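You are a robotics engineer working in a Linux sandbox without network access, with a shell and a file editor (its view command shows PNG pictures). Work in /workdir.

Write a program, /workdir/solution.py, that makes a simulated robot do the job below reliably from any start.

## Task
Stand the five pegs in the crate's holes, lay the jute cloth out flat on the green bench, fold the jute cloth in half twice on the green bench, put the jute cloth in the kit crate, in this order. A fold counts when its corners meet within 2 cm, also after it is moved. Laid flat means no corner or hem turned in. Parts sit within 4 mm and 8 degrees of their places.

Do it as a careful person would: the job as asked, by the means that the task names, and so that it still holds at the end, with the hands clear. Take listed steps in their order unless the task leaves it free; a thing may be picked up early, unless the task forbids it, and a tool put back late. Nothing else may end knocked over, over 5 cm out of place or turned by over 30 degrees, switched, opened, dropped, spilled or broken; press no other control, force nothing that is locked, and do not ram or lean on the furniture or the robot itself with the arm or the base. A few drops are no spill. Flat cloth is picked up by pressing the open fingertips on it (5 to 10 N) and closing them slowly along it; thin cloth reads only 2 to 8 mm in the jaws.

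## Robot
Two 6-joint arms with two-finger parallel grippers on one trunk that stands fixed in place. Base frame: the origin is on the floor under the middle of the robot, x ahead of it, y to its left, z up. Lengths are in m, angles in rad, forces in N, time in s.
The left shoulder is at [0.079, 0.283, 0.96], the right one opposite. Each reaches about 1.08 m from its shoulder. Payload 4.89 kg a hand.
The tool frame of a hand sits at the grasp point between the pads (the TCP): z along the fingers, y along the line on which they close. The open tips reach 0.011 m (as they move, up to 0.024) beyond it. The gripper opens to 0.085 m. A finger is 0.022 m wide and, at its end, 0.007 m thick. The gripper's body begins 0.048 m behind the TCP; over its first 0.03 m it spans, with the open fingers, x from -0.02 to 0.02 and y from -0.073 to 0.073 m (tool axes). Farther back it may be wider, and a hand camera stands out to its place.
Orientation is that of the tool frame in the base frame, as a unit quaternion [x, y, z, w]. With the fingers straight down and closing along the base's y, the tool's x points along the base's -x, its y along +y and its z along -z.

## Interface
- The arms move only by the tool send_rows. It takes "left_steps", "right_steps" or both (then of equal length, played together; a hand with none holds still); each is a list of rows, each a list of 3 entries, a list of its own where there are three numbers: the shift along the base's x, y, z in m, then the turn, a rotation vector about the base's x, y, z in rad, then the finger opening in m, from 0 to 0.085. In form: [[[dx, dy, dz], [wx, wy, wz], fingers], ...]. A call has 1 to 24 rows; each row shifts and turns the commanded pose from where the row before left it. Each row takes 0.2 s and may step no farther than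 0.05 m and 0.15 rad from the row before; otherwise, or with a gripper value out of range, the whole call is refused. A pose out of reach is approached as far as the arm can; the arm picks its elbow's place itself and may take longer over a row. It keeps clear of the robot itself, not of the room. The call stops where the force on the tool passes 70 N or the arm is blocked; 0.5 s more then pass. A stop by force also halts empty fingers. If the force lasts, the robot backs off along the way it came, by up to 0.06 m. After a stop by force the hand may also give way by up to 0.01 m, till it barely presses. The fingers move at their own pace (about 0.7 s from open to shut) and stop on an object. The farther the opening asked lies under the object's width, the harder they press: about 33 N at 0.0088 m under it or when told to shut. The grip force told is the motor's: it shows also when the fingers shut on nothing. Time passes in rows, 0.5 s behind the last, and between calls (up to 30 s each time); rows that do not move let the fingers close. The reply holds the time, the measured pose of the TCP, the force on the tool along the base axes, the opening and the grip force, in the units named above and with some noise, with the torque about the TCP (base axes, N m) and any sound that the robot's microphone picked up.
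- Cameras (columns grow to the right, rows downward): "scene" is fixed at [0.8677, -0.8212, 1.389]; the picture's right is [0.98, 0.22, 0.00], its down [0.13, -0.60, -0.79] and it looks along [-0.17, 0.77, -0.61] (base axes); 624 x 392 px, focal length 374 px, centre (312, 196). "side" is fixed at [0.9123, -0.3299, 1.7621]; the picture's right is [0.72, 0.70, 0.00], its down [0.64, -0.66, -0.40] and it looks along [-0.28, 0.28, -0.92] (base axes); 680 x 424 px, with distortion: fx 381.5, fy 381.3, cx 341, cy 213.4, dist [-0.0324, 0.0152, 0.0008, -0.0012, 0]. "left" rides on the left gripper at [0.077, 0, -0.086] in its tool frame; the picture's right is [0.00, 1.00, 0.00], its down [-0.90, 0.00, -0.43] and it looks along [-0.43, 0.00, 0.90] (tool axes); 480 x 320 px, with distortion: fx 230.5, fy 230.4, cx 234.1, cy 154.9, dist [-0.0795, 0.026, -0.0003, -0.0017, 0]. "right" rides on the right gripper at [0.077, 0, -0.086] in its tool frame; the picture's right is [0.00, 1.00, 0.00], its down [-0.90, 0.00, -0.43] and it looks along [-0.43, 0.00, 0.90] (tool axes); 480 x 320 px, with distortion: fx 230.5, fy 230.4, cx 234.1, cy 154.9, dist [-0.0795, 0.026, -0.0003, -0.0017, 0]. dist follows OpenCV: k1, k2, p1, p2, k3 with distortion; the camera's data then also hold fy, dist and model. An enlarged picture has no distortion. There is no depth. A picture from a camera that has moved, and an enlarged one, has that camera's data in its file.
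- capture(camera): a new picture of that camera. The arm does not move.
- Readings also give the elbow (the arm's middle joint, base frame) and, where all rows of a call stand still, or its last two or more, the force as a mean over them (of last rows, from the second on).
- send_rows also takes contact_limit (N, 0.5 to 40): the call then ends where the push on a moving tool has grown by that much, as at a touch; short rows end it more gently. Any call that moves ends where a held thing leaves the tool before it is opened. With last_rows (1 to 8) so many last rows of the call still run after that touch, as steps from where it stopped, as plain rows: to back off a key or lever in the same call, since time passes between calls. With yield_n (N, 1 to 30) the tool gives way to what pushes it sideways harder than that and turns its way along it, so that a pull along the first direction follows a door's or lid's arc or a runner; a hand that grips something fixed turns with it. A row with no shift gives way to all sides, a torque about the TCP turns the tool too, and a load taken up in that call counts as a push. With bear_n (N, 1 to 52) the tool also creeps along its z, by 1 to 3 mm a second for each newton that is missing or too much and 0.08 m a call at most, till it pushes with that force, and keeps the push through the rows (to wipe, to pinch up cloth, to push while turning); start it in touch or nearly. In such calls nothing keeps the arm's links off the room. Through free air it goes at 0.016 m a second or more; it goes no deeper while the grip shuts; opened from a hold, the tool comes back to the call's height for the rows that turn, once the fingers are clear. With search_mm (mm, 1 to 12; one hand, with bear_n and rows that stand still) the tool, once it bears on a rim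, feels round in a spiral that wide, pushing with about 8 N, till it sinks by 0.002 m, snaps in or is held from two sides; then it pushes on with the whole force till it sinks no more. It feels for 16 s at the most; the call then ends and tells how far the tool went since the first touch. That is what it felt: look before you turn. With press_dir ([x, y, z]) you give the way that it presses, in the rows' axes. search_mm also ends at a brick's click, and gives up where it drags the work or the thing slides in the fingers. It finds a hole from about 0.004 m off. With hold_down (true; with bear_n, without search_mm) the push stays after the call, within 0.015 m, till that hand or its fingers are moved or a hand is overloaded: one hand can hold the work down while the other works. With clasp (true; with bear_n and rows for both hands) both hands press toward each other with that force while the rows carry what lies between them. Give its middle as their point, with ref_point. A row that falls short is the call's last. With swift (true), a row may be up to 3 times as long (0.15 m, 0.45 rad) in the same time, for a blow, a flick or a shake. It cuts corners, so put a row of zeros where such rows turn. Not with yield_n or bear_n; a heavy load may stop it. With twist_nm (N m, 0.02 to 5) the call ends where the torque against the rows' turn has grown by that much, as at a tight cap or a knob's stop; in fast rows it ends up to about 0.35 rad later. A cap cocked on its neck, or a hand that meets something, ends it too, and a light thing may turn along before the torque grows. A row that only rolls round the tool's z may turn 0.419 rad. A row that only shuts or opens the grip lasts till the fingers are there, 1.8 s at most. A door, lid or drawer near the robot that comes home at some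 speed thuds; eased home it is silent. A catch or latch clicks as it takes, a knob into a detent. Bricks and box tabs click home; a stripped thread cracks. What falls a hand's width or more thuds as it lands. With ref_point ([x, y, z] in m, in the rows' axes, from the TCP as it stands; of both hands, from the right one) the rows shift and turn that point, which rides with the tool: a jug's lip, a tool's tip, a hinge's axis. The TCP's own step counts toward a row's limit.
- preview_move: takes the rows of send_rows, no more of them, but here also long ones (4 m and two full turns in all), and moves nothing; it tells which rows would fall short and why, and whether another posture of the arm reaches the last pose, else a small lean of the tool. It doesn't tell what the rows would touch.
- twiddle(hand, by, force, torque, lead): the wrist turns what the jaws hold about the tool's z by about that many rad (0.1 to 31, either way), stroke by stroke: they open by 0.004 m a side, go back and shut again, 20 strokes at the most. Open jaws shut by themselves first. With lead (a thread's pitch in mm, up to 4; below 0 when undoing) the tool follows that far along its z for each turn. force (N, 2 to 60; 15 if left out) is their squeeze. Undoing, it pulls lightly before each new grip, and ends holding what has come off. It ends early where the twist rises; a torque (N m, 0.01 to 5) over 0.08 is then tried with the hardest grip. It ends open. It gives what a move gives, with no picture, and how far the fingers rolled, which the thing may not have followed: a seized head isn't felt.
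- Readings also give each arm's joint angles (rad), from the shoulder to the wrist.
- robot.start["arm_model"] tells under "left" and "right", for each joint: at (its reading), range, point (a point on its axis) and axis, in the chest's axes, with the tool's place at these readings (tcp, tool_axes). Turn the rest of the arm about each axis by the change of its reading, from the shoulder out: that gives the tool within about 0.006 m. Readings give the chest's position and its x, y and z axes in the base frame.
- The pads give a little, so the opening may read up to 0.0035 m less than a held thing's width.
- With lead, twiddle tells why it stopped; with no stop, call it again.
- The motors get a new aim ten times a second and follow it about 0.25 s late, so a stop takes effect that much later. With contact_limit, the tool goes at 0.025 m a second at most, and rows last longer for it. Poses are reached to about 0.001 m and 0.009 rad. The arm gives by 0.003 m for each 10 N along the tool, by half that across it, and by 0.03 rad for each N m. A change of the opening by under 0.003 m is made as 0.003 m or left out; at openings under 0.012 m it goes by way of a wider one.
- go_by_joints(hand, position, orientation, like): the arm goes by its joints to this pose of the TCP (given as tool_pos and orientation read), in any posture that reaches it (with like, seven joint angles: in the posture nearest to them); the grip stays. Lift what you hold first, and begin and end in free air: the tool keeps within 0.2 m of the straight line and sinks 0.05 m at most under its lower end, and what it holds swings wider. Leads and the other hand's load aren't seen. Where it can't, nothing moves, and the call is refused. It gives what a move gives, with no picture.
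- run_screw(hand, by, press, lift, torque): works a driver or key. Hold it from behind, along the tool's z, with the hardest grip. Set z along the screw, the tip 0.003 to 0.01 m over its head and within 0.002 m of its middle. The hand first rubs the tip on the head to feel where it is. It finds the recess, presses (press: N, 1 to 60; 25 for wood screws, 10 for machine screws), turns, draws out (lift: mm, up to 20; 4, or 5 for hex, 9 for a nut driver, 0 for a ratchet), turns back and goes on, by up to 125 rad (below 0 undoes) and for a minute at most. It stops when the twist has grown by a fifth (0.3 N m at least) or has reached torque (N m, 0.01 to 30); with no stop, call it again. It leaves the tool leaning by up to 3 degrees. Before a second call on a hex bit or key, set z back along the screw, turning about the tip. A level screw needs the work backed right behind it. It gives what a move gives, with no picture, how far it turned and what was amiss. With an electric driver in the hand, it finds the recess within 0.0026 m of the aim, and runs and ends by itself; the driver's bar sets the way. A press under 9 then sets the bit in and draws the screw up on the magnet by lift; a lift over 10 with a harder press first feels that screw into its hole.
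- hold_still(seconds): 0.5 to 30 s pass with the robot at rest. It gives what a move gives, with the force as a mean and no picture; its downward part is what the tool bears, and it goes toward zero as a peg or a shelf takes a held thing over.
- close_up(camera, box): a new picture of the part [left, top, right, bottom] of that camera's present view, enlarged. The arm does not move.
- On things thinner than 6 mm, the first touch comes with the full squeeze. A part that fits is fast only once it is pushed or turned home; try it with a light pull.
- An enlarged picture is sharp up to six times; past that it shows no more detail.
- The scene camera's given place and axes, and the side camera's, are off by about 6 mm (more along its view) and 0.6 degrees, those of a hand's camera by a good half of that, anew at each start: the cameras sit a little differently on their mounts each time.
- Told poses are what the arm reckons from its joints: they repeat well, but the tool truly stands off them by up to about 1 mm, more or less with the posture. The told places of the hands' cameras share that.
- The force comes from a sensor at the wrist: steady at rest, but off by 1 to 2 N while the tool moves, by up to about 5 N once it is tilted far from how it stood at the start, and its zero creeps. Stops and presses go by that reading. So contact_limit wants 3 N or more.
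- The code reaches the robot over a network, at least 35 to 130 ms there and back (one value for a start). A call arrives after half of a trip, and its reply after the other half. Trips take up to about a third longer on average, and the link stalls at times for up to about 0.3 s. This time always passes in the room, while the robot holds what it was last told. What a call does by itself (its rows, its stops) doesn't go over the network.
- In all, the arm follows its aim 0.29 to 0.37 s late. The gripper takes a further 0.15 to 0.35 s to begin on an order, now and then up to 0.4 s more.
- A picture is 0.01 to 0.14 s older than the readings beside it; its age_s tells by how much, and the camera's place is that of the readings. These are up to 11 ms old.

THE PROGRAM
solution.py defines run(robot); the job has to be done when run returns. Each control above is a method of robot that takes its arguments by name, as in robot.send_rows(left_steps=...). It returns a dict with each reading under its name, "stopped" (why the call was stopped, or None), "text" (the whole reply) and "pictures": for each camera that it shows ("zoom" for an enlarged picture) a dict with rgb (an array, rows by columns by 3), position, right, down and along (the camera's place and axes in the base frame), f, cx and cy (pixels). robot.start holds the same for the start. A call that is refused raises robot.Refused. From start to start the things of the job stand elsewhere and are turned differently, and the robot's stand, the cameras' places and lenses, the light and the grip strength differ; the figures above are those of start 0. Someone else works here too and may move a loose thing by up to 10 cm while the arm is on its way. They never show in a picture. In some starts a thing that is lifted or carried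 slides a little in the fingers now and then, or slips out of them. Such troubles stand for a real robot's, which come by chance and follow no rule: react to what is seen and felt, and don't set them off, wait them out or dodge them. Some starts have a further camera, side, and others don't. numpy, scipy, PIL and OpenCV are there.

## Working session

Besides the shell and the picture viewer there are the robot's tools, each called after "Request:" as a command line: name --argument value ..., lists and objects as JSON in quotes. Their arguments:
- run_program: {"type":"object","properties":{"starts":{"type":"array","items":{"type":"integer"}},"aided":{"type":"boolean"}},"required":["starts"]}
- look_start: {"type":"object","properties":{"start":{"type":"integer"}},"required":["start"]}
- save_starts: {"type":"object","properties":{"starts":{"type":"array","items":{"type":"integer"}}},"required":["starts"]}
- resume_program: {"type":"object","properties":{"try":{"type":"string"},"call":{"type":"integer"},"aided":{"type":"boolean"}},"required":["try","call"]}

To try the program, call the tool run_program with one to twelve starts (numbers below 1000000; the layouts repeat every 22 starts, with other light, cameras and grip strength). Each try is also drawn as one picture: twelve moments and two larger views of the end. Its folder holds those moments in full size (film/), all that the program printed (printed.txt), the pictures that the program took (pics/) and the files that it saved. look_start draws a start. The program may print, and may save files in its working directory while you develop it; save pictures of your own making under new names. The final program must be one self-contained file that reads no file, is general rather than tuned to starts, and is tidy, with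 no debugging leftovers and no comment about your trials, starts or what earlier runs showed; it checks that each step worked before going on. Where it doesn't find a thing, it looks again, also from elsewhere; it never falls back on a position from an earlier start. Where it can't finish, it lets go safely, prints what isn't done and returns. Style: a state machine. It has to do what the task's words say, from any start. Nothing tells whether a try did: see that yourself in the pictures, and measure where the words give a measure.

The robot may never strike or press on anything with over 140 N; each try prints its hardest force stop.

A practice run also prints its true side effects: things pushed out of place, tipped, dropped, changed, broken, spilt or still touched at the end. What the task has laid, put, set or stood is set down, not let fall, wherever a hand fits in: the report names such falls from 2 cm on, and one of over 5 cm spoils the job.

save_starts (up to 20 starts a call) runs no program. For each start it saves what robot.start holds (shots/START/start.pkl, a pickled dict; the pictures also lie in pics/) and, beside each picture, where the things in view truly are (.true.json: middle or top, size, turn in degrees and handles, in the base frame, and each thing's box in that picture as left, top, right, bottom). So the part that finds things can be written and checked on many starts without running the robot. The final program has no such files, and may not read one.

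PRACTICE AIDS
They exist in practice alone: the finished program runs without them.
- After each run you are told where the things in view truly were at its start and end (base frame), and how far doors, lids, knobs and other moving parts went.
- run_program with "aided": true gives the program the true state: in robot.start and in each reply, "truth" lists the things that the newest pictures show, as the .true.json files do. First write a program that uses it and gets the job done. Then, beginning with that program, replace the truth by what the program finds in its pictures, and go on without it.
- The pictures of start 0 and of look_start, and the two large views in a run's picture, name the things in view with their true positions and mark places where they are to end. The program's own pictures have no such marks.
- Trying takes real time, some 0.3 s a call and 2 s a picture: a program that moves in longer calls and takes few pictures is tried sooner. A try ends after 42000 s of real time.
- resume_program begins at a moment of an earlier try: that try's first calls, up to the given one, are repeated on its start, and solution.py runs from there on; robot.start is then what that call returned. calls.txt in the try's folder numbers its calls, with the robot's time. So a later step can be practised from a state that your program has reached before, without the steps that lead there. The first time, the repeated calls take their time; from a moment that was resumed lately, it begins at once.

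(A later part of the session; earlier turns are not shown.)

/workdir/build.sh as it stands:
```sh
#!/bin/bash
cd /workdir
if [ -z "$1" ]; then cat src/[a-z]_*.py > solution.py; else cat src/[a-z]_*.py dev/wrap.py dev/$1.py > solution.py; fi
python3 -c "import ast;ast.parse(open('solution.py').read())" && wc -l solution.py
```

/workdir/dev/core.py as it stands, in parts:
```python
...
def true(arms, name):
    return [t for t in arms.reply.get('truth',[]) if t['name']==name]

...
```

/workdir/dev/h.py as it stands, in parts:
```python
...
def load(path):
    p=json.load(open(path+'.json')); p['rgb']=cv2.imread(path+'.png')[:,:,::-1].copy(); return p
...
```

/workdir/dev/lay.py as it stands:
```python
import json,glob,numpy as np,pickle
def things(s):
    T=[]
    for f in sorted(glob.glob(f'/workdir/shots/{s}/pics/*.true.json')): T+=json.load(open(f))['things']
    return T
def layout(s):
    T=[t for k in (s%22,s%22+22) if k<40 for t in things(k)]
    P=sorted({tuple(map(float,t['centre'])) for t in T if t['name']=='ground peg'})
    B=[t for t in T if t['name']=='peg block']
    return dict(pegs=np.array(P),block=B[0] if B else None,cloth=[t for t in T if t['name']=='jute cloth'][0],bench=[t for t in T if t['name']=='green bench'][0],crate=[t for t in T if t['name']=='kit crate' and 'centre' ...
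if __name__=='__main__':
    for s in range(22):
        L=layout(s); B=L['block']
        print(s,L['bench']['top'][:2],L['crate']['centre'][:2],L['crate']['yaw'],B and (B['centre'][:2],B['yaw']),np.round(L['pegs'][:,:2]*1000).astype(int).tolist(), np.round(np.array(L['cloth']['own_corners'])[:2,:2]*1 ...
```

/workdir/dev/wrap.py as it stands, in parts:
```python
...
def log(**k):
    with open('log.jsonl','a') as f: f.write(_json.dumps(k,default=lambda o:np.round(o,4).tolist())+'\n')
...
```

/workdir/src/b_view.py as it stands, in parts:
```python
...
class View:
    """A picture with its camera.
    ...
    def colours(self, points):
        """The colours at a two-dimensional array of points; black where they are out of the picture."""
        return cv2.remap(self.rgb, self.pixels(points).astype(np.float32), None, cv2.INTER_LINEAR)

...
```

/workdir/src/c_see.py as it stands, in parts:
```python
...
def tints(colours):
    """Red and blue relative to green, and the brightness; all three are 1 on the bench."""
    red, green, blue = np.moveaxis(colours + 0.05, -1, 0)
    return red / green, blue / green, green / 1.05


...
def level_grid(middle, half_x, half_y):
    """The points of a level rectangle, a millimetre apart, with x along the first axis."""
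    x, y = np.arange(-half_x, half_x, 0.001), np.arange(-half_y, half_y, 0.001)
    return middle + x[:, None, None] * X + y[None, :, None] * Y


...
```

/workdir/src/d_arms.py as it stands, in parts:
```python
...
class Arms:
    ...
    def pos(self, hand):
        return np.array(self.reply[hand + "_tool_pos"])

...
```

```bash
cd /workdir; cat src/f_cloth.py src/g_run.py; cat dev/wrap.py dev/r_all.py dev/h.py
```

```text
    # ---- cloth

    def see_cloth(self, height=0.27):
        """Looks at the cloth with one hand over each side of the lane."""
        arms = self.arms
        lane = self.crate.left + 0.25 if self.lane is None else self.lane
        middle = np.array([self.front + 0.25, lane, self.top + 0.002])
        arms.move(**{hand: arms.reaching(hand, middle + (-0.17, SIDE[hand] * 0.17, height), lean(upright(0), X, -0.15),
                                         FULL_GAP) for hand in HANDS})
        self.cloth, block = find_cloth([arms.look(hand) for hand in HANDS], middle, self.crate)
        block = block[(block[:, 0] > self.front + 0.01) & (block[:, 1] > self.cloth[:, 1].mean() + 0.1)]
        if self.lane is None:
            least = self.crate.left + CLOTH_WIDTH / 2 + 0.05
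            most = block[:, 1].min(initial=np.inf) - CLOTH_WIDTH / 2 - 0.025
            self.lane = np.clip(0, least, most) if least < most else (least + most) / 2
        return near_hem(self.cloth)

    def judge_cloth(self):
        near = self.see_cloth()
        far = far_corners(self.cloth)
        lengths = [distance(near[hand], far[hand]) for hand in HANDS]
        widths = [distance(*ends.values()) for ends in (near, far)]
        self.sizes = lengths + widths
        shapes = ((CLOTH_LENGTH, CLOTH_WIDTH), (CLOTH_LENGTH / 2, CLOTH_WIDTH), (CLOTH_LENGTH / 2, CLOTH_WIDTH / 2))
        for folds, (length, width) in enumerate(shapes[:1 + (self.folds or 0)]):
            if np.allclose(lengths, length, atol=0.025) and np.allclose(widths, width, atol=0.025):
                self.folds = folds
                if self.cloth[:, 0].min() < self.front - 0.002:
                    return self.draw_onto_bench
                self.todo = self.todo[folds - 3:]
                return (self.fold_once, self.fold_twice, self.stow)[folds]
        self.folds = None
        return self.spread

    def slide(self, strokes, rots, gap=0.0):
        """Presses the fingertips on the cloth and takes it along; strokes holds each hand's start and end."""
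        arms = self.arms
        poses = {hand: by_tips(at(strokes[hand][0], self.top + 0.009), rots[hand], gap) for hand in strokes}
        arms.follow({hand: [shifted(pose, 0.05 * Z), pose] for hand, pose in poses.items()}, (0.045, 0.02))
        arms.follow({hand: [Pose()] * 6 + [Pose(arms.pos(hand) + at(end - start, 0)), Pose()]
                     for hand, (start, end) in strokes.items()}, 0.015, bear_n=6)
        arms.follow({hand: [Pose(arms.pos(hand) + 0.05 * Z)] for hand in strokes}, 0.02)

    def draw_onto_bench(self):
        arms, far = self.arms, far_corners(self.cloth)
        shift = X * (self.front + 0.012 - self.cloth[:, 0].min())
        if self.folds == 2:
            spot = at((self.cloth[:, 0].min() + 0.14, self.cloth[:, 1].mean() - 0.02), self.top)
            self.slide({"right": (spot, spot + shift)}, {"right": upright(0)}, FULL_GAP)
            return self.judge_cloth
        spots = {hand: far[hand] - (0.04, SIDE[hand] * 0.03, 0) for hand in HANDS}
        rots = {hand: edgewise(SIDE[hand], 0.4) for hand in HANDS}
        while not all(arms.reaches(hand, by_tips(spots[hand] + shift + 0.05 * Z, rots[hand])) for hand in HANDS):
            spots = {hand: spot - 0.01 * X for hand, spot in spots.items()}
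        self.slide({hand: (spot, spot + shift) for hand, spot in spots.items()}, rots)
        return self.judge_cloth

    def overhang_hem(self):
        """Slides the near hem over the bench's edge, square and in the lane; returns its corners."""
        hem = near_hem(self.cloth)
        for _ in range(3):
            width = distance(*hem.values())
            if abs(width - CLOTH_WIDTH) > 0.035:
                raise Setback("the cloth's near hem does not lie free")
            across = unit(hem["left"] - hem["right"])
            inward = np.cross(across, Z) * (OVERHANG + 0.012)
            self.slide({hand: (hem[hand] + inward - SIDE[hand] * 0.025 * across,
                               at((self.front + 0.012, self.lane + SIDE[hand] * (width / 2 - 0.025)), self.top))
                        for hand in HANDS},
                       {hand: lean(edgewise(SIDE[hand]), SIDE[hand] * Y, 0.1) for hand in HANDS})
            hem = self.see_cloth(0.2)
            if all(abs(self.front - end[0] - OVERHANG) < 0.009 for end in hem.values()):
                return hem
        raise Setback("the cloth does not slide over the bench's edge")

    def take_overhang(self, ys, sides=SIDE):
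        """Brings a finger up under the overhanging cloth and closes the other one down on it."""
        def jaw(hand, x, z, gap):
            rot = edgewise(sides[hand], EDGE_PITCH)
            lower_tip = np.array([self.front + x, ys[hand], self.top + z])
            return by_tips(lower_tip + gap / 2 * np.array([np.cos(EDGE_PITCH), 0, np.sin(EDGE_PITCH)]), rot, gap)

        way = ((-0.045, 0.03), (-0.045, -0.036), (-0.004, -0.036), (-0.006, -0.003))
        self.arms.follow({hand: [jaw(hand, x, z, 0.06) for x, z in way] for hand in ys}, (0.045, 0.025, 0.015, 0.015))
        gaps = (0.06, 0.048, 0.036, 0.024, 0.013, 0, 0)
        self.arms.follow({hand: [jaw(hand, *way[-1], was)._replace(gap=gap) for was, gap in zip(gaps, gaps[1:])]
                          for hand in ys})
        for hand in ys:
            self.arms.confirm_grip(hand, 0.0007, 0.012)

    def take_hem(self):
        """Takes the near hem by its corners and hangs the cloth with its lower end over the front edge."""
        hem = self.overhang_hem()
        ys = {hand: hem[hand][1] - SIDE[hand] * HEM_INSET for hand in HANDS}
        self.take_overhang(ys)
        self.carry(ys, [(0, 0.05, EDGE_PITCH - 0.1)], 0.025)
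        self.carry(ys, [(0.1, 0.28, 0.45), (0.11, 0.45, 0.05), (-0.05, 0.45, 0), (-0.05, 0.37, 0), (0.05, 0.33, 0)])
        return hem, ys

    def carry(self, ys, way, step=0.045):
        """Moves the held hem; way lists its distance from the front edge, its height and the least pitch."""
        self.arms.follow({hand: [self.arms.reaching(hand, (self.front + x, ys[hand], self.top + z),
                                                    edgewise(SIDE[hand], pitch)) for x, z, pitch in way]
                          for hand in HANDS}, step)

    def spread(self):
        """Drags the hanging cloth over the front edge and lays it down toward the back of the bench."""
        arms = self.arms
        _, ys = self.take_hem()
        end = CLOTH_LENGTH - 0.02
        while not all(arms.reaches(hand, by_tips(np.array([self.front + end + 0.015, ys[hand], self.top + 0.04]),
                                                 edgewise(SIDE[hand], 0.6))) for hand in HANDS):
            end -= 0.005
        self.carry(ys, [(end - 0.08, 0.08, 0.3), (end, 0.028, 0.5)], (0.045, 0.025))
        arms.follow({hand: [Pose(gap=0.03)] for hand in HANDS})
        self.carry(ys, [(end + 0.03, 0.06, 0.5), (end - 0.1, 0.2, 0.3)], (0.02, 0.045))
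        self.folds = 0
        return self.judge_cloth

    def fold_once(self):
        """Lays the lower half of the hanging cloth on the bench and brings the held hem back onto the free one."""
        arms = self.arms
        hem, ys = self.take_hem()
        self.carry(ys, [(0.3, 0.22, 0.3), (0.27, 0.15, 0.2), (0.13, 0.1, 0.25), (0.13, 0.1, 0.25)],
                   (0.035, 0.03, 0.03, 0.03))
        free = {}
        for hand in HANDS:
            points = level_grid(np.array([self.front + 0.02, hem[hand][1], self.top + 0.002]), 0.08, 0.06)
            patches = regions(morph(is_brown(arms.look(hand).colours(points)) & ~self.crate.covers(points, 0.008),
                                    cv2.MORPH_OPEN, 3))
            if not patches:
                raise Setback("the free hem is not in sight")
            free[hand] = corner(points[patches[0]], -X, SIDE[hand] * Y)
        self.free_hem = free
        across = unit(free["left"] - free["right"])
        inward = np.cross(across, Z)
        paths = {}
        for hand in HANDS:
            spot = free[hand] + inward * (self.front - hem[hand][0]) - SIDE[hand] * HEM_INSET * across
            rot = upright(heading(inward) + SIDE[hand] * np.pi / 2)
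            paths[hand] = [by_tips(at(spot + inward * x, self.top + z), lean(rot, inward, pitch))
                           for x, z, pitch in ((0.02, 0.04, 0.6), (0, 0.018, 0.8))]
        arms.follow(paths, (0.03, 0.02))
        arms.follow({hand: [Pose(gap=0.015), Pose(arms.pos(hand) + (-0.035, 0, 0.01)),
                            Pose(arms.pos(hand) + (-0.05, 0, 0.14))] for hand in HANDS}, (0.02, 0.02, 0.045))
        self.folds = 1
        return self.judge_cloth

    def pinch_crease(self, spot):
        """Pinches up both layers at the cloth's left side with the right hand, the inner finger staying put."""
        arms, gaps = self.arms, (0.039, 0.033, 0.026, 0.02, 0.014, 0)
        down = by_tips(at(spot - Y * (gaps[0] / 2 - 0.004), self.top + 0.01), lean(upright(0), -Y, 0.05), gaps[0])
        arms.follow({"right": [shifted(down, 0.1 * Z), shifted(down, 0.04 * Z), down]}, (0.045, 0.045, 0.02))
        closing = [Pose(arms.pos("right") - Y * (gaps[0] - was) / 2, gap=gap) for was, gap in zip(gaps, gaps[1:])]
        arms.follow({"right": [Pose()] * 5 + closing + [Pose()] * 2}, bear_n=9)
        arms.confirm_grip("right", 0.0007, 0.02)

    def fold_twice(self):
        """Lays the left half on the right one; the left hand rolls over with the two corners that it holds."""
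        arms = self.arms
        hem = self.overhang_hem()
        far = far_corners(self.cloth)
        self.take_overhang({"left": hem["left"][1] - HEM_INSET})
        self.pinch_crease(far["left"] - 0.016 * X)
        start = {hand: arms.tips(hand) for hand in HANDS}
        end = {"left": np.array([start["left"][0] + 0.005 + hem["right"][0] - hem["left"][0],
                                 hem["right"][1] + HEM_INSET, self.top + 0.014]),
               "right": np.array([far["right"][0] - 0.012, far["right"][1] + 0.033, self.top + 0.03])}
        rot, paths = arms.rot("left"), {hand: [] for hand in HANDS}
        for part, height, roll in ((0.02, 0.035, 0.1), (0.25, 0.115, 0.3), (0.5, 0.14, 0.5), (0.75, 0.105, 0.7),
                                   (0.93, 0.045, 0.9), (1, None, 1)):
            tips = {hand: start[hand] + part * (end[hand] - start[hand]) for hand in HANDS}
            if height:
                tips["left"][2] = self.top + height + 0.015 * np.sin(np.pi * part)
                tips["right"][2] = self.top + height
            paths["left"].append(by_tips(tips["left"], rot * Rotation.from_rotvec(Z * np.pi * roll)))
            paths["right"].append(arms.reaching("right", tips["right"], upright(0)))
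        arms.follow(paths, 0.03)
        left, right = arms.pos("left"), arms.pos("right")
        arms.follow({"left": [Pose(gap=0.015), Pose(left + (-0.04, 0, 0.012)), Pose(left + (-0.05, 0, 0.08))],
                     "right": [Pose(gap=0.045), Pose(right + (0, -0.02, 0.04)), Pose(right + 0.15 * Z)]},
                    (0.02, 0.02, 0.045))
        arms.move(left=Pose(at((left[0] - 0.02, self.lane + 0.15), self.top + 0.16), pitched(X, 0.8)))
        self.folds = 2
        return self.judge_cloth

    def stow(self):
        """Takes the folded cloth where its four corners meet, hangs it, and lays it down across the crate."""
        arms = self.arms
        for _ in range(3):
            near = corner(self.cloth, -X, -Y)
            spot = near + (0.05, 0.06, 0)
            self.slide({"right": (spot, at((self.front + 0.021, spot[1]), self.top))}, {"right": upright(0)}, FULL_GAP)
            self.see_cloth(0.2)
            near = corner(self.cloth, -X, -Y)
            if self.front - near[0] > OVERHANG - 0.007:
                break
        else:
            raise Setback("the cloth does not slide over the bench's edge")
        self.read_crate()
        arms.move(right=Pose(near + (-0.03, 0, 0.2), edgewise(1, 0.6)))
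        self.take_overhang({"right": near[1] + 0.018}, {"right": 1})
        crate, grip = self.crate, at(arms.tips("right"), self.top)
        size, held = np.array([CLOTH_LENGTH, CLOTH_WIDTH, 0]) / 2, at(grip - near, 0)
        turn = Rotation.from_euler("z", heading(crate.along))
        length, out = np.linalg.norm(size - held), unit(size - held)
        end, lay = crate.floor + turn.apply(held - size / 2 + 0.011 * X), turn.apply(out)

        def poses(origin, way, stations, turn=Rotation.identity()):
            return [arms.reaching("right", origin + way * along + Z * up, turn * edgewise(1, pitch))
                    for along, up, pitch in stations]

        lift = poses(grip, out, ((0, 0.04, 1.06), (0.1, 0.18, 0.52), (0.17, length + 0.03, 0.25),
                                 (0.2, length + 0.07, 0.25)))
        lower = poses(end, lay, ((length + 0.012, length + 0.06, 0.25), (length + 0.012, length + 0.015, 0.25),
                                 (length - 0.03, length - 0.025, 0.25), (0.09, 0.11, 0.25), (0.02, 0.045, 0),
                                 (0.005, 0.018, 0)), turn)
        arms.follow({"right": lift + lower[:1]}, (0.02, 0.035, 0.035, 0.035, 0.03))
        arms.follow({"right": lower[1:]}, (0.02, 0.02, 0.03, 0.02, 0.02))
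        arms.follow({"right": [Pose(gap=0.035), Pose(arms.pos("right") + 0.05 * Z), Pose(arms.pos("right") + 0.18 * Z)]},
                    (0.02, 0.02, 0.045))
        return self.check_crate

    def check_crate(self):
        self.arms.move(right=self.arms.reaching("right", self.crate.floor + (0, 0, 0.25), upright(0), FULL_GAP))
        self.arms.look("right")
        self.todo = []
        return None

    # ---- the machine

    def run(self, state):
        while state:
            try:
                self.visits[state.__name__] += 1
                if self.visits[state.__name__] > 8:
                    break
                state = state()
            except Setback as setback:
                print(f"{state.__name__}: {setback}")
                break
        if self.todo:
            print("Not done:", "; ".join(self.todo))


def run(robot):
    job = Job(robot)
    job.run(job.survey)


# ======== dev wrapper
import json as _json
def log(**k):
    with open('log.jsonl','a') as f: f.write(_json.dumps(k,default=lambda o:np.round(o,4).tolist())+'\n')
class Spy:
    def __init__(s,r): s.r=r; s.start=r.start; s.Refused=r.Refused; s.truth=r.start.get('truth',[]); s.clock=r.start['clock']; s.n=0
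    def __getattr__(s,name):
        def call(**k):
            rep=getattr(s.r,name)(**k); s.n+=1; s.truth=rep.get('truth',s.truth); s.clock=rep.get('clock',s.clock)
            if name=='send_rows':
                odd=[l for l in rep["text"].split("\n") if not l.startswith(("clock","left_","right_","chest","left joints","right joints","stops so far"))]
                odd=[o for o in odd if 'changed by as much' not in o]
                if odd: log(t=s.clock,n=s.n,odd=odd)
            return rep
        return call
    def things(s,name): return [t for t in s.truth if t['name']==name]
def spied(robot):
    spy=Spy(robot); job=Job(spy); A=job.arms
    def truth():
        c=spy.things('jute cloth'); k=[t for t in spy.things('kit crate') if 'centre' in t]
        return dict(C=c[0]['own_corners'] if c else None,Q=c[0]['corners'] if c else None,open=c[0]['lies_open'] if c else None,crate=[*k[0]['centre'],k[0]['yaw']] if k else None,
                    pegs=[[*t['centre'],t['tilt']] for t in spy.things('ground peg')])
    def hook(name,extra=None):
        f=getattr(job,name)
        def g(*a,**k):
            try: r=f(*a,**k)
            except Setback as e:
                log(tag=name,t=spy.clock,n=spy.n,setback=str(e),gaps=[A.gap(h) for h in HANDS],**truth()); raise
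            log(tag=name,t=spy.clock,n=spy.n,gaps=[A.gap(h) for h in HANDS],**truth(),**(extra(r,*a) if extra else {})); return r
        g.__name__=name; setattr(job,name,g)
    hook('survey',lambda r:dict(top=job.top,front=job.front,holes=job.crate.holes,cams={h:np.r_[c[0],c[1]] for h,c in A.cameras.items()}))
    hook('read_crate',lambda r:dict(holes=job.crate.holes,free=job.free))
    hook('take_head',lambda r,h,p,g:dict(peg=p))
    hook('see_peg',lambda r,v,l=None:dict(peg=A.to_base('right',job.peg),level=l))
    hook('see_cloth',lambda r,*a:dict(near=r,far=far_corners(job.cloth),lane=job.lane,area=len(job.cloth)))
    hook('judge_cloth',lambda r:dict(sizes=job.sizes,next=r.__name__))
    hook('fold_once',lambda r:dict(free=job.free_hem))
    for n in ('choose_peg','draw_peg','pass_peg','set_peg','find_fallen','take_overhang','pinch_crease','spread','fold_twice','stow','check_crate','draw_onto_bench'): hook(n)
    return job,spy
def run(robot):
    job,spy=spied(robot); job.run(job.survey)
import sys,glob,json,time,pickle,os
sys.path.insert(0,'/workdir/dev')
exec(''.join(open(f).read() for f in sorted(glob.glob('/workdir/src/[a-z]_*.py'))))
np.set_printoptions(precision=2,suppress=True,linewidth=200)
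from lay import layout
def load(path):
    p=json.load(open(path+'.json')); p['rgb']=cv2.imread(path+'.png')[:,:,::-1].copy(); return p
def tool_of(p):
    A=np.array([p['right'],p['down'],p['along']]); al=unit([-0.43,0,0.9028]); A0=np.array([[0,1,0],[-al[2],0,al[0]],al])
    R=Rotation.from_matrix(A.T@A0); return np.array(p['position'])-R.apply([0.0775,0.0003,-0.0867]),R
def start(s): return pickle.load(open(f'/workdir/shots/{s}/start.pkl','rb'))
def sview(S,h):
    p=S['pictures'][h]; return View(p,mount_error(p,np.array(S[h+'_tool_pos']),Rotation.from_quat(S[h+'_orientation'])))
def tile(ims,cols,out='/tmp/m.png'):
    H=max(i.shape[0] for i in ims); W=max(i.shape[1] for i in ims); res=[]
    for i in ims:
        c=np.zeros((H,W,3),np.uint8); c[:i.shape[0],:i.shape[1]]=np.clip(i,0,255); res.append(c)
    while len(res)%cols: res.append(np.zeros_like(res[0]))
    cv2.imwrite(out,np.vstack([np.hstack(res[i:i+cols]) for i in range(0,len(res),cols)])[:,:,::-1])
```

```bash
cd /workdir; ./build.sh r_all; ls dev
```

```text
1015 solution.py
an5.py
base.py
cl1.py
cl2.py
cl3.py
cl4.py
core.py
e1.py
e10.py
e2.py
e3.py
e4.py
e5.py
e6.py
e7.py
e8.py
e9.py
fp.py
fp_gen.py
h.py
kin.py
last.sh
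lay.py
mont.py
p0.py
p1.py
p2.py
r_all.py
reach.py
sheet.py
show2.py
showlog.py
summ.py
summ2.py
view.py
wrap.py
```

Request:
run_program --starts '[0,2,45,43]' --aided true

```text
start 0: the program ran to its end; ended at 85 s after 63 calls; force stops 0; side effects: ground peg2 is still touched; ground peg0 is still touched; picture: runs/020_start0/film.png
truly, at the start (base frame, m): ground peg middle [0.67, 0.26, 0.798], turned -82.0 degrees; ground peg middle [0.699, 0.313, 0.798], turned -82.0 degrees; ground peg middle [0.741, 0.27, 0.798], turned -82.0 degrees; ground peg middle [0.77, 0.323, 0.798], turned -82.0 degrees; ground peg middle [0.812, 0.28, 0.798], turned -82.0 degrees; jute cloth middle [0.791, -0.028, 0.743], its own corners [[0.688, 0.161, 0.741], [0.61, -0.175, 0.742], [0.663, -0.083, 0.742], [0.806, 0.04, 0.743]], 56% lying open; green bench top [0.86, -0.01, 0.74], turned -90.0 degrees; kit crate top [0.839, -0.37, 0.745], turned -90.0 degrees; peg block middle [0.739, 0.297, 0.757], turned -82.0 degrees; kit crate middle [0.82, -0.37, 0.76], turned -90.0 degrees
truly, at the end (base frame, m): ground peg middle [0.678, -0.48, 0.798], turned 107.0 degrees; ground peg middle [0.699, 0.313, 0.798], turned -82.0 degrees; ground peg middle [0.682, -0.454, 0.842], turned 110.0 degrees; ground peg middle [0.77, 0.323, 0.798], turned -82.0 degrees; ground peg middle [0.812, 0.28, 0.798], turned -82.0 degrees; jute cloth middle [0.791, -0.028, 0.743], its own corners [[0.688, 0.161, 0.741], [0.61, -0.175, 0.742], [0.663, -0.083, 0.742], [0.806, 0.04, 0.743]], 56% lying open; green bench top [0.86, -0.01, 0.74], turned -90.0 degrees; kit crate top [0.837, -0.377, 0.745], turned -88.0 degrees; kit crate middle [0.818, -0.378, 0.76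], turned -88.0 degrees; peg block middle [0.739, 0.297, 0.757], turned -82.0 degrees
set_peg: the hole is no longer there
Not done: stand the pegs in the crate; lay the cloth flat; fold it once; fold it twice; put it in the crate

start 2: the program ran to its end; ended at 25 s after 26 calls; force stops 0; side effects: none; picture: runs/020_start2/film.png
truly, at the start (base frame, m): ground peg middle [0.718, 0.284, 0.798], turned -72.0 degrees; ground peg middle [0.737, 0.34, 0.798], turned -72.0 degrees; ground peg middle [0.786, 0.306, 0.798], turned -72.0 degrees; ground peg middle [0.806, 0.363, 0.798], turned -72.0 degrees; ground peg middle [0.855, 0.328, 0.798], turned -72.0 degrees; jute cloth middle [0.778, -0.016, 0.744], its own corners [[0.634, 0.144, 0.741], [0.635, -0.2, 0.742], [0.666, -0.099, 0.742], [0.775, 0.054, 0.743]], 55% lying open; green bench top [0.86, -0.01, 0.74], turned -90.0 degrees; kit crate top [0.839, -0.37, 0.745], turned -90.0 degrees; peg block middle [0.779, 0.332, 0.757], turned -72.0 degrees; kit crate middle [0.82, -0.37, 0.76], turned -90.0 degrees
truly, at the end (base frame, m): ground peg middle [0.688, 0.207, 0.748], turned -111.0 degrees; ground peg middle [0.737, 0.34, 0.798], turned -72.0 degrees; ground peg middle [0.786, 0.306, 0.798], turned -72.0 degrees; ground peg middle [0.806, 0.363, 0.798], turned -72.0 degrees; ground peg middle [0.855, 0.328, 0.798], turned -72.0 degrees; jute cloth middle [0.778, -0.016, 0.744], its own corners [[0.634, 0.144, 0.741], [0.635, -0.2, 0.742], [0.666, -0.099, 0.742], [0.775, 0.054, 0.743]], 55% lying open; green bench top [0.86, -0.01, 0.74], turned -90.0 degrees; kit crate top [0.839, -0.37, 0.745], turned -90.0 degrees; peg block middle [0.779, 0.332, 0.757],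 turned -72.0 degrees; kit crate middle [0.82, -0.37, 0.76], turned -90.0 degrees
pass_peg: the left hand lost its hold
Not done: stand the pegs in the crate; lay the cloth flat; fold it once; fold it twice; put it in the crate

start 45: the program ran to its end; ended at 126 s after 90 calls; force stops 0; side effects: ground peg1 is still touched; picture: runs/020_start45/film.png
truly, at the start (base frame, m): ground peg middle [0.729, 0.13, 0.798], turned -68.0 degrees; ground peg middle [0.744, 0.188, 0.798], turned -68.0 degrees; ground peg middle [0.796, 0.157, 0.798], turned -68.0 degrees; ground peg middle [0.811, 0.215, 0.798], turned -68.0 degrees; ground peg middle [0.863, 0.184, 0.798], turned -68.0 degrees; jute cloth middle [0.834, -0.111, 0.743], its own corners [[0.655, 0.008, 0.741], [0.742, -0.325, 0.742], [0.747, -0.22, 0.742], [0.814, -0.041, 0.744]], 56% lying open; green bench top [0.91, -0.11, 0.74], turned -90.0 degrees; kit crate top [0.889, -0.47, 0.745], turned -90.0 degrees
truly, at the end (base frame, m): ground peg middle [0.729, -0.576, 0.798], turned 136.0 degrees; ground peg middle [0.728, -0.505, 0.844], turned 131.0 degrees; ground peg middle [0.727, -0.53, 0.798], turned 136.0 degrees; ground peg middle [0.811, 0.215, 0.798], turned -68.0 degrees; ground peg middle [0.863, 0.184, 0.798], turned -68.0 degrees; jute cloth middle [0.834, -0.111, 0.743], its own corners [[0.655, 0.008, 0.741], [0.742, -0.325, 0.742], [0.747, -0.22, 0.742], [0.814, -0.041, 0.744]], 56% lying open; green bench top [0.91, -0.11, 0.74], turned -90.0 degrees; kit crate top [0.888, -0.476, 0.745], turned -89.0 degrees; kit crate middle [0.868, -0.477, 0.76], turned -89.0 degrees; peg block middle [0.787, 0.182, 0.757], turned -68.0 degrees
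set_peg: the hole is no longer there
Not done: stand the pegs in the crate; lay the cloth flat; fold it once; fold it twice; put it in the crate

start 43: the program ran to its end; ended at 245 s after 163 calls; force stops 0; side effects: none; picture: runs/020_start43/film.png
truly, at the start (base frame, m): ground peg middle [0.624, 0.374, 0.798], turned -95.0 degrees; ground peg middle [0.663, 0.419, 0.798], turned -95.0 degrees; ground peg middle [0.695, 0.368, 0.798], turned -95.0 degrees; ground peg middle [0.735, 0.413, 0.798], turned -95.0 degrees; ground peg middle [0.767, 0.362, 0.798], turned -95.0 degrees; jute cloth middle [0.831, 0.135, 0.744], its own corners [[0.669, 0.278, 0.741], [0.71, -0.063, 0.742], [0.73, 0.039, 0.742], [0.821, 0.203, 0.743]], 55% lying open; green bench top [0.86, 0.09, 0.74], turned -90.0 degrees; kit crate top [0.839, -0.27, 0.745], turned -90.0 degrees; peg block middle [0.699, 0.395, 0.757], turned -95.0 degrees; kit crate middle [0.82, -0.27, 0.76], turned -90.0 degrees
truly, at the end (base frame, m): ground peg middle [0.678, -0.271, 0.798], turned 90.0 degrees; ground peg middle [0.678, -0.175, 0.798], turned 85.0 degrees; ground peg middle [0.678, -0.319, 0.798], turned 91.0 degrees; ground peg middle [0.678, -0.223, 0.798], turned 85.0 degrees; ground peg middle [0.678, -0.367, 0.798], turned 89.0 degrees; jute cloth middle [0.831, 0.135, 0.744], its own corners [[0.669, 0.278, 0.741], [0.71, -0.063, 0.742], [0.73, 0.039, 0.742], [0.821, 0.203, 0.743]], 55% lying open; green bench top [0.86, 0.09, 0.74], turned -90.0 degrees; kit crate top [0.839, -0.271, 0.745], turned -90.0 degrees; kit crate middle [0.82, -0.271, 0.76], turned -90.0 degrees; peg block middle [0.699, 0.395, 0.757], turned -95.0 degrees
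find_fallen: no peg is in sight
Not done: stand the pegs in the crate; lay the cloth flat; fold it once; fold it twice; put it in the crate
```

```bash
cd /workdir; cat > dev/lg.py <<'E'
import sys,json,numpy as np
np.set_printoptions(precision=1,suppress=True,linewidth=220)
d=sys.argv[1]; tags=sys.argv[2:]
for l in open(f'runs/{d}/log.jsonl'):
    e=json.loads(l); tag=e.get('tag','odd')
    if tags and tag not in tags: continue
    s=f"{e['t']:6.1f} n{e['n']:3d} {tag}"
    if tag=='odd': print(s,[o[:150] for o in e['odd']]); continue
    s+=f" gaps {np.array(e['gaps'])*1000}"
    if 'setback' in e: s+=' SETBACK '+e['setback']
    cr=e.get('crate')
    if 'holes' in e and cr:
        a=np.radians(cr[3]+90); c,sn=np.cos(a),np.sin(a)
        H=np.array([[cr[0]+c*-0.1435-sn*k*0.048,cr[1]+sn*-0.1435+c*k*0.048] for k in range(-2,3)])
        s+=f" holeerr {((np.array(e['holes'])[:,:2]-H)*1000)[[0,4]].ravel()} free {e.get('free')}"
    if tag=='survey' and 'top' in e: s+=f" top {e['top']} front {e['front']} cams {[ (np.array(v)[:6]*1000).round(1).tolist() for v in e['cams'].values()]}"
    if 'peg' in e:
        P=np.array(e['peg']); T=np.array(e['pegs']); 
        if len(T):
            m=P[0]+(P[1]-P[0])*0.475; k=np.argmin(np.linalg.norm(T[:,:3]-m,axis=1)); s+=f" peg {P.ravel()*1000} miderr {(m-T[k,:3])*1000} tilt {T[k,3]}"
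    if cr: s+=f" crate {np.array(cr[:2])*1000} {cr[3]}"
    if 'near' in e:
        s+=f" near {np.array([e['near'][h][:2] for h in ('left','right')]).ravel()*1000} far {np.array([e['far'][h][:2] for h in ('left','right')]).ravel()*1000} lane {e['lane']} area {e['area']}"
    if 'sizes' in e: s+=f" sizes {np.array(e['sizes'])*1000} -> {e['next']}"
    if 'free' in e and tag=='fold_once': s+=f" free {np.array([e['free'][h][:2] for h in ('left','right')]).ravel()*1000}"
    if tag in('see_cloth','take_overhang','spread','fold_once','fold_twice','stow','check_crate','pinch_crease','draw_onto_bench') and e['C']: s+=f"\n            C {(np.array(e['C'])*1000).round().astype(int).tolist()} open {e['open']}"
    print(s)
E
python3 dev/lg.py 020_start0; python3 dev/lg.py 020_start2;  python3 dev/lg.py 020_start45 | tail -22
```

```text
  11.1 n 16 survey gaps [85.1 85.1] holeerr [ 0.9 -0.4  0.8 -0.4] free None top 0.73902170792921 front 0.5858688208624425 cams [[-5.2, -3.7, 5.5, 0.0, 0.0, 2.2], [1.3, -1.0, 2.0, 0.0, 0.0, 3.6]] crate [ 820. -370.] -90.0
  12.9 n 18 read_crate gaps [85.1 85.1] holeerr [ 1.1 -0.1  1.  -0.1] free [0, 1, 2, 3, 4] crate [ 820. -370.] -90.0
  14.4 n 20 choose_peg gaps [85.1 85.1] crate [ 820. -370.] -90.0
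  21.7 n 24 take_head gaps [24.  85.1] peg [669.3 257.4 845.  669.3 257.4 744. ] miderr [-0.7 -2.6 -1. ] tilt 3.0 crate [ 820. -370.] -90.0
  23.2 n 25 draw_peg gaps [23.5 85.1] crate [ 820. -370.] -90.0
  35.9 n 32 pass_peg gaps [44.9  8.8] crate [ 820. -370.] -90.0
  39.3 n 34 see_peg gaps [44.9  8.8] peg [ 677.3 -376.   904.7  677.4 -376.8  803.7] miderr [-0.7 -0.4  1.7] tilt 1.0 crate [ 820. -370.] -90.0
  41.0 n 36 see_peg gaps [44.9  8.8] peg [ 680.5 -454.1  891.9  680.2 -454.5  790.9] miderr [-0.6 -0.3  0.9] tilt 1.0 crate [ 820. -370.] -90.0
  44.4 n 39 see_peg gaps [44.9  8.8] peg [ 680.2 -453.2  880.2  684.6 -453.8  779.1] miderr [ 1.3 -0.5 -0.8] tilt 1.0 crate [ 820. -370.] -90.0
  52.4 n 43 set_peg gaps [44.9 30.4] crate [ 820. -370.] -90.0
  54.7 n 45 read_crate gaps [44.9 84.7] holeerr [ 0.8 -0.1  0.7 -0.1] free [0, 1, 2, 3, 4] crate [ 820. -370.] -90.0
  58.2 n 47 choose_peg gaps [84.7 84.7] crate [ 820. -370.] -90.0
  65.5 n 51 take_head gaps [23.5 84.7] peg [740.4 267.3 845.  740.4 267.3 744. ] miderr [-0.6 -2.7 -1. ] tilt 3.0 crate [ 820. -370.] -90.0
  67.1 n 52 draw_peg gaps [23.5 84.7] crate [ 820. -370.] -90.0
  79.8 n 59 pass_peg gaps [44.9  8.8] crate [ 820. -370.] -90.0
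  83.2 n 61 see_peg gaps [44.9  8.8] peg [ 676.5 -376.6  906.   676.9 -376.5  805. ] miderr [-1.3 -0.6  1. ] tilt 1.0 crate [ 820. -370.] -90.0
  85.0 n 63 see_peg gaps [44.9  8.8] peg [ 681.  -454.2  891.3  681.5 -454.9  790.3] miderr [-0.8 -0.5  1.3] tilt 1.0 crate [ 818. -378.] -88.0
  85.0 n 63 set_peg gaps [44.9  8.8] SETBACK the hole is no longer there crate [ 818. -378.] -88.0
  11.0 n 16 survey gaps [85.2 85.2] holeerr [ 0.9 -0.8  0.8 -0.8] free None top 0.7397998252439617 front 0.5858750501437202 cams [[-1.7, -0.1, 4.1, 0.0, 0.0, -1.1], [-6.1, 2.6, 4.8, 0.0, 0.0, -2.9]] crate [ 820. -370.] -90.0
  12.9 n 18 read_crate gaps [85.2 85.2] holeerr [ 0.9 -0.5  0.8 -0.5] free [0, 1, 2, 3, 4] crate [ 820. -370.] -90.0
  14.4 n 20 choose_peg gaps [85.2 85.2] crate [ 820. -370.] -90.0
  21.2 n 24 take_head gaps [24.  85.2] peg [716.2 282.  845.8 716.2 282.  744.8] miderr [-1.8 -2.  -0.2] tilt 3.0 crate [ 820. -370.] -90.0
  22.8 n 25 draw_peg gaps [24.  85.2] crate [ 820. -370.] -90.0
  24.7 n 26 odd ['stopped in row 7 (left hand): the held thing left the tool; the commanded pose is now the measured one']
  24.7 n 26 pass_peg gaps [ 0.  34.8] SETBACK the left hand lost its hold crate [ 820. -370.] -90.0
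  35.7 n 32 pass_peg gaps [45.5  8.7] crate [ 870. -470.] -90.0
  39.0 n 34 see_peg gaps [45.5  8.7] peg [ 725.8 -476.5  905.6  725.7 -475.9  804.6] miderr [-1.2 -0.2  0.6] tilt 0.0 crate [ 870. -470.] -90.0
  40.7 n 36 see_peg gaps [45.5  8.7] peg [ 726.8 -552.9  891.9  727.1 -552.5  790.9] miderr [-0.1 -0.7  0.9] tilt 0.0 crate [ 870. -470.] -90.0
  44.1 n 39 see_peg gaps [45.5  8.7] peg [ 727.8 -552.9  880.   731.5 -552.8  778.9] miderr [ 0.6 -0.9 -1. ] tilt 0.0 crate [ 870. -470.] -90.0
  52.0 n 43 set_peg gaps [45.5 30.4] crate [ 869. -470.] -90.0
  54.3 n 45 read_crate gaps [45.5 85.3] holeerr [-0.8  0.9 -0.2  0.9] free [1, 2, 3, 4] crate [ 869. -470.] -90.0
  57.7 n 47 choose_peg gaps [85.3 85.3] crate [ 869. -470.] -90.0
  64.1 n 51 take_head gaps [23.5 85.3] peg [796.6 154.2 844.9 796.6 154.2 743.9] miderr [ 0.6 -2.8 -1.1] tilt 3.0 crate [ 869. -470.] -90.0
  65.5 n 52 draw_peg gaps [23.5 85.3] crate [ 869. -470.] -90.0
  78.4 n 59 pass_peg gaps [45.5  8.7] crate [ 869. -470.] -90.0
  81.8 n 61 see_peg gaps [45.5  8.7] peg [ 724.7 -426.8  904.5  724.9 -426.9  803.5] miderr [-1.2  0.2  0.5] tilt 0.0 crate [ 869. -470.] -90.0
  83.5 n 63 see_peg gaps [45.5  8.7] peg [ 726.4 -505.5  891.9  726.8 -504.8  790.9] miderr [-0.4 -0.2  0.9] tilt 0.0 crate [ 869. -470.] -90.0
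  86.8 n 66 see_peg gaps [45.5  8.7] peg [ 727.3 -504.6  880.   729.4 -504.2  778.9] miderr [ 0.3 -0.4 -1. ] tilt 1.0 crate [ 869. -470.] -90.0
  94.7 n 70 set_peg gaps [45.5 30.4] crate [ 869. -470.] -90.0
  96.9 n 72 read_crate gaps [45.5 85.3] holeerr [-1.1  1.1 -0.5  1.1] free [1, 2, 3, 4] crate [ 869. -470.] -90.0
 100.5 n 74 choose_peg gaps [85.3 85.3] crate [ 869. -470.] -90.0
 107.2 n 78 take_head gaps [23.5 85.3] peg [745.5 185.2 844.9 745.5 185.2 743.9] miderr [ 0.5 -2.8 -1.1] tilt 3.0 crate [ 869. -470.] -90.0
 108.7 n 79 draw_peg gaps [23.5 85.3] crate [ 869. -470.] -90.0
 121.2 n 86 pass_peg gaps [45.5  8.7] crate [ 869. -470.] -90.0
 124.4 n 88 see_peg gaps [45.5  8.7] peg [ 723.6 -427.1  905.6  724.2 -426.   804.6] miderr [-0.1 -0.6 -0.4] tilt 0.0 crate [ 869. -470.] -90.0
 126.2 n 90 see_peg gaps [45.5  8.7] peg [ 728.  -505.   892.1  728.4 -505.1  791.2] miderr [ 0.2 -0.   0.2] tilt 1.0 crate [ 868. -477.] -89.0
 126.2 n 90 set_peg gaps [45.5  8.7] SETBACK the hole is no longer there crate [ 868. -477.] -89.0
```

```bash
cd /workdir; ls runs/020_start0/pics | tr '\n' ' '; cat runs/020_start0/calls.txt | sed -n 40,50p | cut -c1-150; ls runs/020_start45/pics | tr '\n' ' '
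```

```text
000_left.json 000_left.png 000_right.json 000_right.png 000_scene.json 000_scene.png 000_side.json 000_side.png 002_left.json 002_left.png 003_right.json 003_right.png 005_left.json 005_left.png 006_right.json 006_right.png 009_left.json 009_left.png 010_right.json 010_right.png 012_right.json 012_right.png 014_right.json 014_right.png 015_right.json 015_right.png 018_right.json 018_right.png 020_right.json 020_right.png 022_left.json 022_left.png 025_left.json 025_left.png 032_left.json 032_left.png 033_right.json 033_right.png 041_right.json 041_right.png 043_right.json 043_right.png 047_right.json 047_right.png 054_right.json 054_right.png 057_left.json 057_left.png 059_left.json 059_left.png 066_left.json 066_left.png 067_right.json 067_right.png 075_right.json 075_right.png 077_right.json 077_right.png 40 46.0 s send_rows
41 49.1 s send_rows
42 50.5 s send_rows
43 52.4 s send_rows
44 54.7 s send_rows
45 54.8 s capture
46 58.2 s send_rows
47 58.2 s capture
48 60.0 s send_rows
49 60.1 s capture
50 63.3 s send_rows
000_left.json 000_left.png 000_right.json 000_right.png 000_scene.json 000_scene.png 000_side.json 000_side.png 002_left.json 002_left.png 003_right.json 003_right.png 005_left.json 005_left.png 006_right.json 006_right.png 009_left.json 009_left.png 010_right.json 010_right.png 012_right.json 012_right.png 014_right.json 014_right.png 015_right.json 015_right.png 018_right.json 018_right.png 020_right.json 020_right.png 022_left.json 022_left.png 025_left.json 025_left.png 031_left.json 031_left.png 032_right.json 032_right.png 040_right.json 040_right.png 042_right.json 042_right.png 046_right.json 046_right.png 053_right.json 053_right.png 056_left.json 056_left.png 058_left.json 058_left.png 065_left.json 065_left.png 066_right.json 066_right.png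 074_right.json 074_right.png 076_right.json 076_right.png 079_right.json 079_right.png 087_right.json 087_right.png 090_left.json 090_left.png 092_left.json 092_left.png 098_left.json 098_left.png 099_right.json 099_right.png 107_right.json 107_right.png 109_right.json 109_right.png 
```

```bash
cd /workdir; cat dev/mont.py; python3 dev/mont.py /tmp/m.png 3 runs/020_start0/pics/{018,020,054,075,077}_right.png runs/020_start45/pics/087_right.png
```

```text
import sys,cv2,numpy as np,os
out=sys.argv[1]; cols=int(sys.argv[2]); fs=sys.argv[3:]
ims=[cv2.imread(f) for f in fs]
H=max(i.shape[0] for i in ims); W=max(i.shape[1] for i in ims)
res=[]
for f,i in zip(fs,ims):
    c=np.zeros((H,W,3),np.uint8); c[:i.shape[0],:i.shape[1]]=i
    cv2.putText(c,os.path.basename(f)[:-4],(3,14),0,0.5,(0,0,255),1); res.append(c)
while len(res)%cols: res.append(np.zeros_like(res[0]))
cv2.imwrite(out,np.vstack([np.hstack(res[i:i+cols]) for i in range(0,len(res),cols)]))
```

View /tmp/m.png

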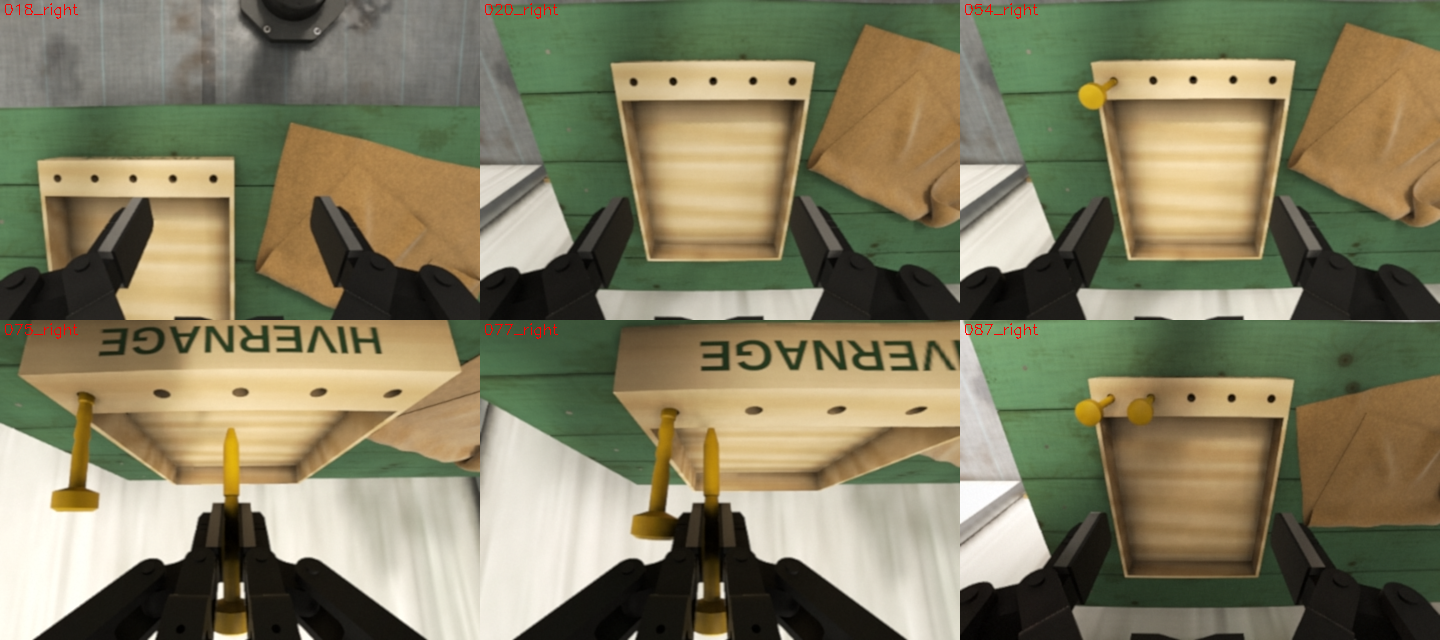

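```bash
cd /workdir; cat >> dev/h.py <<'E'

def runview(d,name):
    """a View of a run's picture with that run's calibration"""
    cams=[json.loads(l) for l in open(f'/workdir/runs/{d}/log.jsonl') if '"survey"' in l][0]['cams']
    c=np.array(cams[name.split('_')[1]]); return View(load(f'/workdir/runs/{d}/pics/{name}'),c[:6],c[6:])
def entries(d): return [json.loads(l) for l in open(f'/workdir/runs/{d}/log.jsonl')]
E
cat > /tmp/t.py <<'E'
exec(open('/workdir/dev/h.py').read())
for d,fx in (('020_start0',0.59),('020_start2',0.59),('020_start45',0.64),('020_start43',0.59)):
    v=runview(d,'018_right'); 
    pts=level_grid(np.array([fx,v.pos[1],0.74]),0.009,0.1)
    c=v.colours(pts).mean(1); r,b,g=tints(c)
    print(d,v.pos); print((pts[:,0,0]-fx)*1000); print(r); print(b); print(g)
E
python3 /tmp/t.py; python3 -c "
import json;print([t for t in json.load(open('/workdir/shots/0/pics/000_scene.true.json')) if 'bench' in t['name']])" 2>&1 | cut -c1-600; ls shots/0/pics
```

```text
020_start0 [ 0.62 -0.25  1.05]
[-9. -8. -7. -6. -5. -4. -3. -2. -1.  0.  1.  2.  3.  4.  5.  6.  7.  8.]
[1.36 1.35 1.34 1.3  1.24 1.16 1.09 1.04 1.02 1.   1.   1.   0.99 1.   1.   1.   1.   1.  ]
[1.36 1.35 1.33 1.29 1.22 1.14 1.07 1.03 1.02 1.02 1.02 1.02 1.01 1.01 1.01 1.01 1.01 1.01]
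[0.9  0.89 0.9  0.9  0.91 0.93 0.97 1.02 1.07 1.12 1.14 1.15 1.15 1.15 1.14 1.14 1.13 1.13]
Traceback (most recent call last):
  File "<string>", line 2, in <module>
    import json;print([t for t in json.load(open('/workdir/shots/0/pics/000_scene.true.json')) if 'bench' in t['name']])
                                                                                                             ~^^^^^^^^
TypeError: string indices must be integers, not 'str'
000_left.json
000_left.png
000_left.true.json
000_right.json
000_right.png
000_right.true.json
000_scene.json
000_scene.png
000_scene.true.json
000_side.json
000_side.png
000_side.true.jsonTraceback (most recent call last):
  File "/tmp/t.py", line 3, in <module>
    v=runview(d,'018_right');
  File "<string>", line 24, in runview
  File "<string>", line 7, in load
FileNotFoundError: [Errno 2] No such file or directory: '/workdir/runs/020_start2/pics/018_right.json'
```

```bash
cd /workdir; python3 -c "
import json;d=json.load(open('/workdir/shots/0/pics/000_scene.true.json'));print(d.keys());print([t for t in d['things'] if 'bench' in t['name']])" 2>&1 | cut -c1-900; sed -n 1,200p dev/cl4.py | grep -n -i "front\|edge" | head -30
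```

```text
dict_keys(['time_s', 'things'])
[{'name': 'green bench', 'top': [0.86, -0.01, 0.74], 'size': [1.27, 0.54], 'yaw': -90.0}]
38:    C=dv.corners(); T=edge_spots(C[fa],C[fb],0.013); P={}
```

```bash
cd /workdir; for d in 020_start45 020_start43; do python3 dev/lg.py $d survey; done; python3 dev/lg.py 020_start43 read_crate set_peg pass_peg | cut -c1-150; python3 dev/mont.py /tmp/m.png 3 $(ls runs/020_start43/pics/*_right.png | tail -2) $(ls runs/020_start43/pics/*_left.png | tail -4)
```

```text
  11.9 n 16 survey gaps [85.3 85.3] holeerr [-1.2  0.6 -0.6  0.6] free None top 0.7388563090967837 front 0.6341059658515891 cams [[-0.0, 0.2, 7.9, 0.0, 0.0, -5.6], [1.4, 1.0, 3.3, 0.0, 0.0, 0.0]] crate [ 870. -470.] -90.0
  12.2 n 16 survey gaps [85.2 85.2] holeerr [ 1.  -0.3  0.8 -0.3] free None top 0.7381308985416897 front 0.5859476725770512 cams [[-2.5, -1.3, 4.0, 0.0, 0.0, 1.7], [-1.7, 0.9, 1.1, 0.0, 0.0, -2.3]] crate [ 820. -270.] -90.0
  14.0 n 18 read_crate gaps [85.2 85.2] holeerr [ 1.  -0.2  0.8 -0.2] free [0, 1, 2, 3, 4] crate [ 820. -270.] -90.0
  36.8 n 32 pass_peg gaps [45.1  8.9] crate [ 820. -270.] -90.0
  53.8 n 43 set_peg gaps [45.1 30.5] crate [ 820. -270.] -90.0
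  56.1 n 45 read_crate gaps [45.1 85.2] holeerr [ 0.9 -0.2  0.7 -0.2] free [1, 2, 3, 4] crate [ 820. -270.] -90.0
  81.7 n 59 pass_peg gaps [45.1  8.9] crate [ 820. -270.] -90.0
  98.3 n 70 set_peg gaps [45.1 30.5] crate [ 820. -270.] -90.0
 100.6 n 72 read_crate gaps [45.1 85.2] holeerr [ 0.7 -0.4  0.4 -0.4] free [2, 3, 4] crate [ 820. -270.] -90.0
 125.0 n 86 pass_peg gaps [45.1  8.9] crate [ 820. -270.] -90.0
 142.1 n 97 set_peg gaps [45.1 30.5] crate [ 820. -270.] -90.0
 144.4 n 99 read_crate gaps [45.1 85.2] holeerr [ 0.7 -0.3  0.5 -0.3] free [3, 4] crate [ 820. -270.] -90.0
 169.4 n113 pass_peg gaps [45.1  8.9] crate [ 820. -270.] -90.0
 186.3 n124 set_peg gaps [45.1 30.5] crate [ 820. -270.] -90.0
 188.6 n126 read_crate gaps [45.1 85.2] holeerr [ 1.  -0.5  0.8 -0.5] free [4] crate [ 820. -270.] -90.0
 213.8 n140 pass_peg gaps [45.1  8.9] crate [ 820. -270.] -90.0
 230.5 n151 set_peg gaps [45.1 30.5] crate [ 820. -271.] -90.0
 232.8 n153 read_crate gaps [45.1 85.2] holeerr [ 1.9 -1.3  1.7 -1.3] free [4] crate [ 820. -271.] -90.0
```

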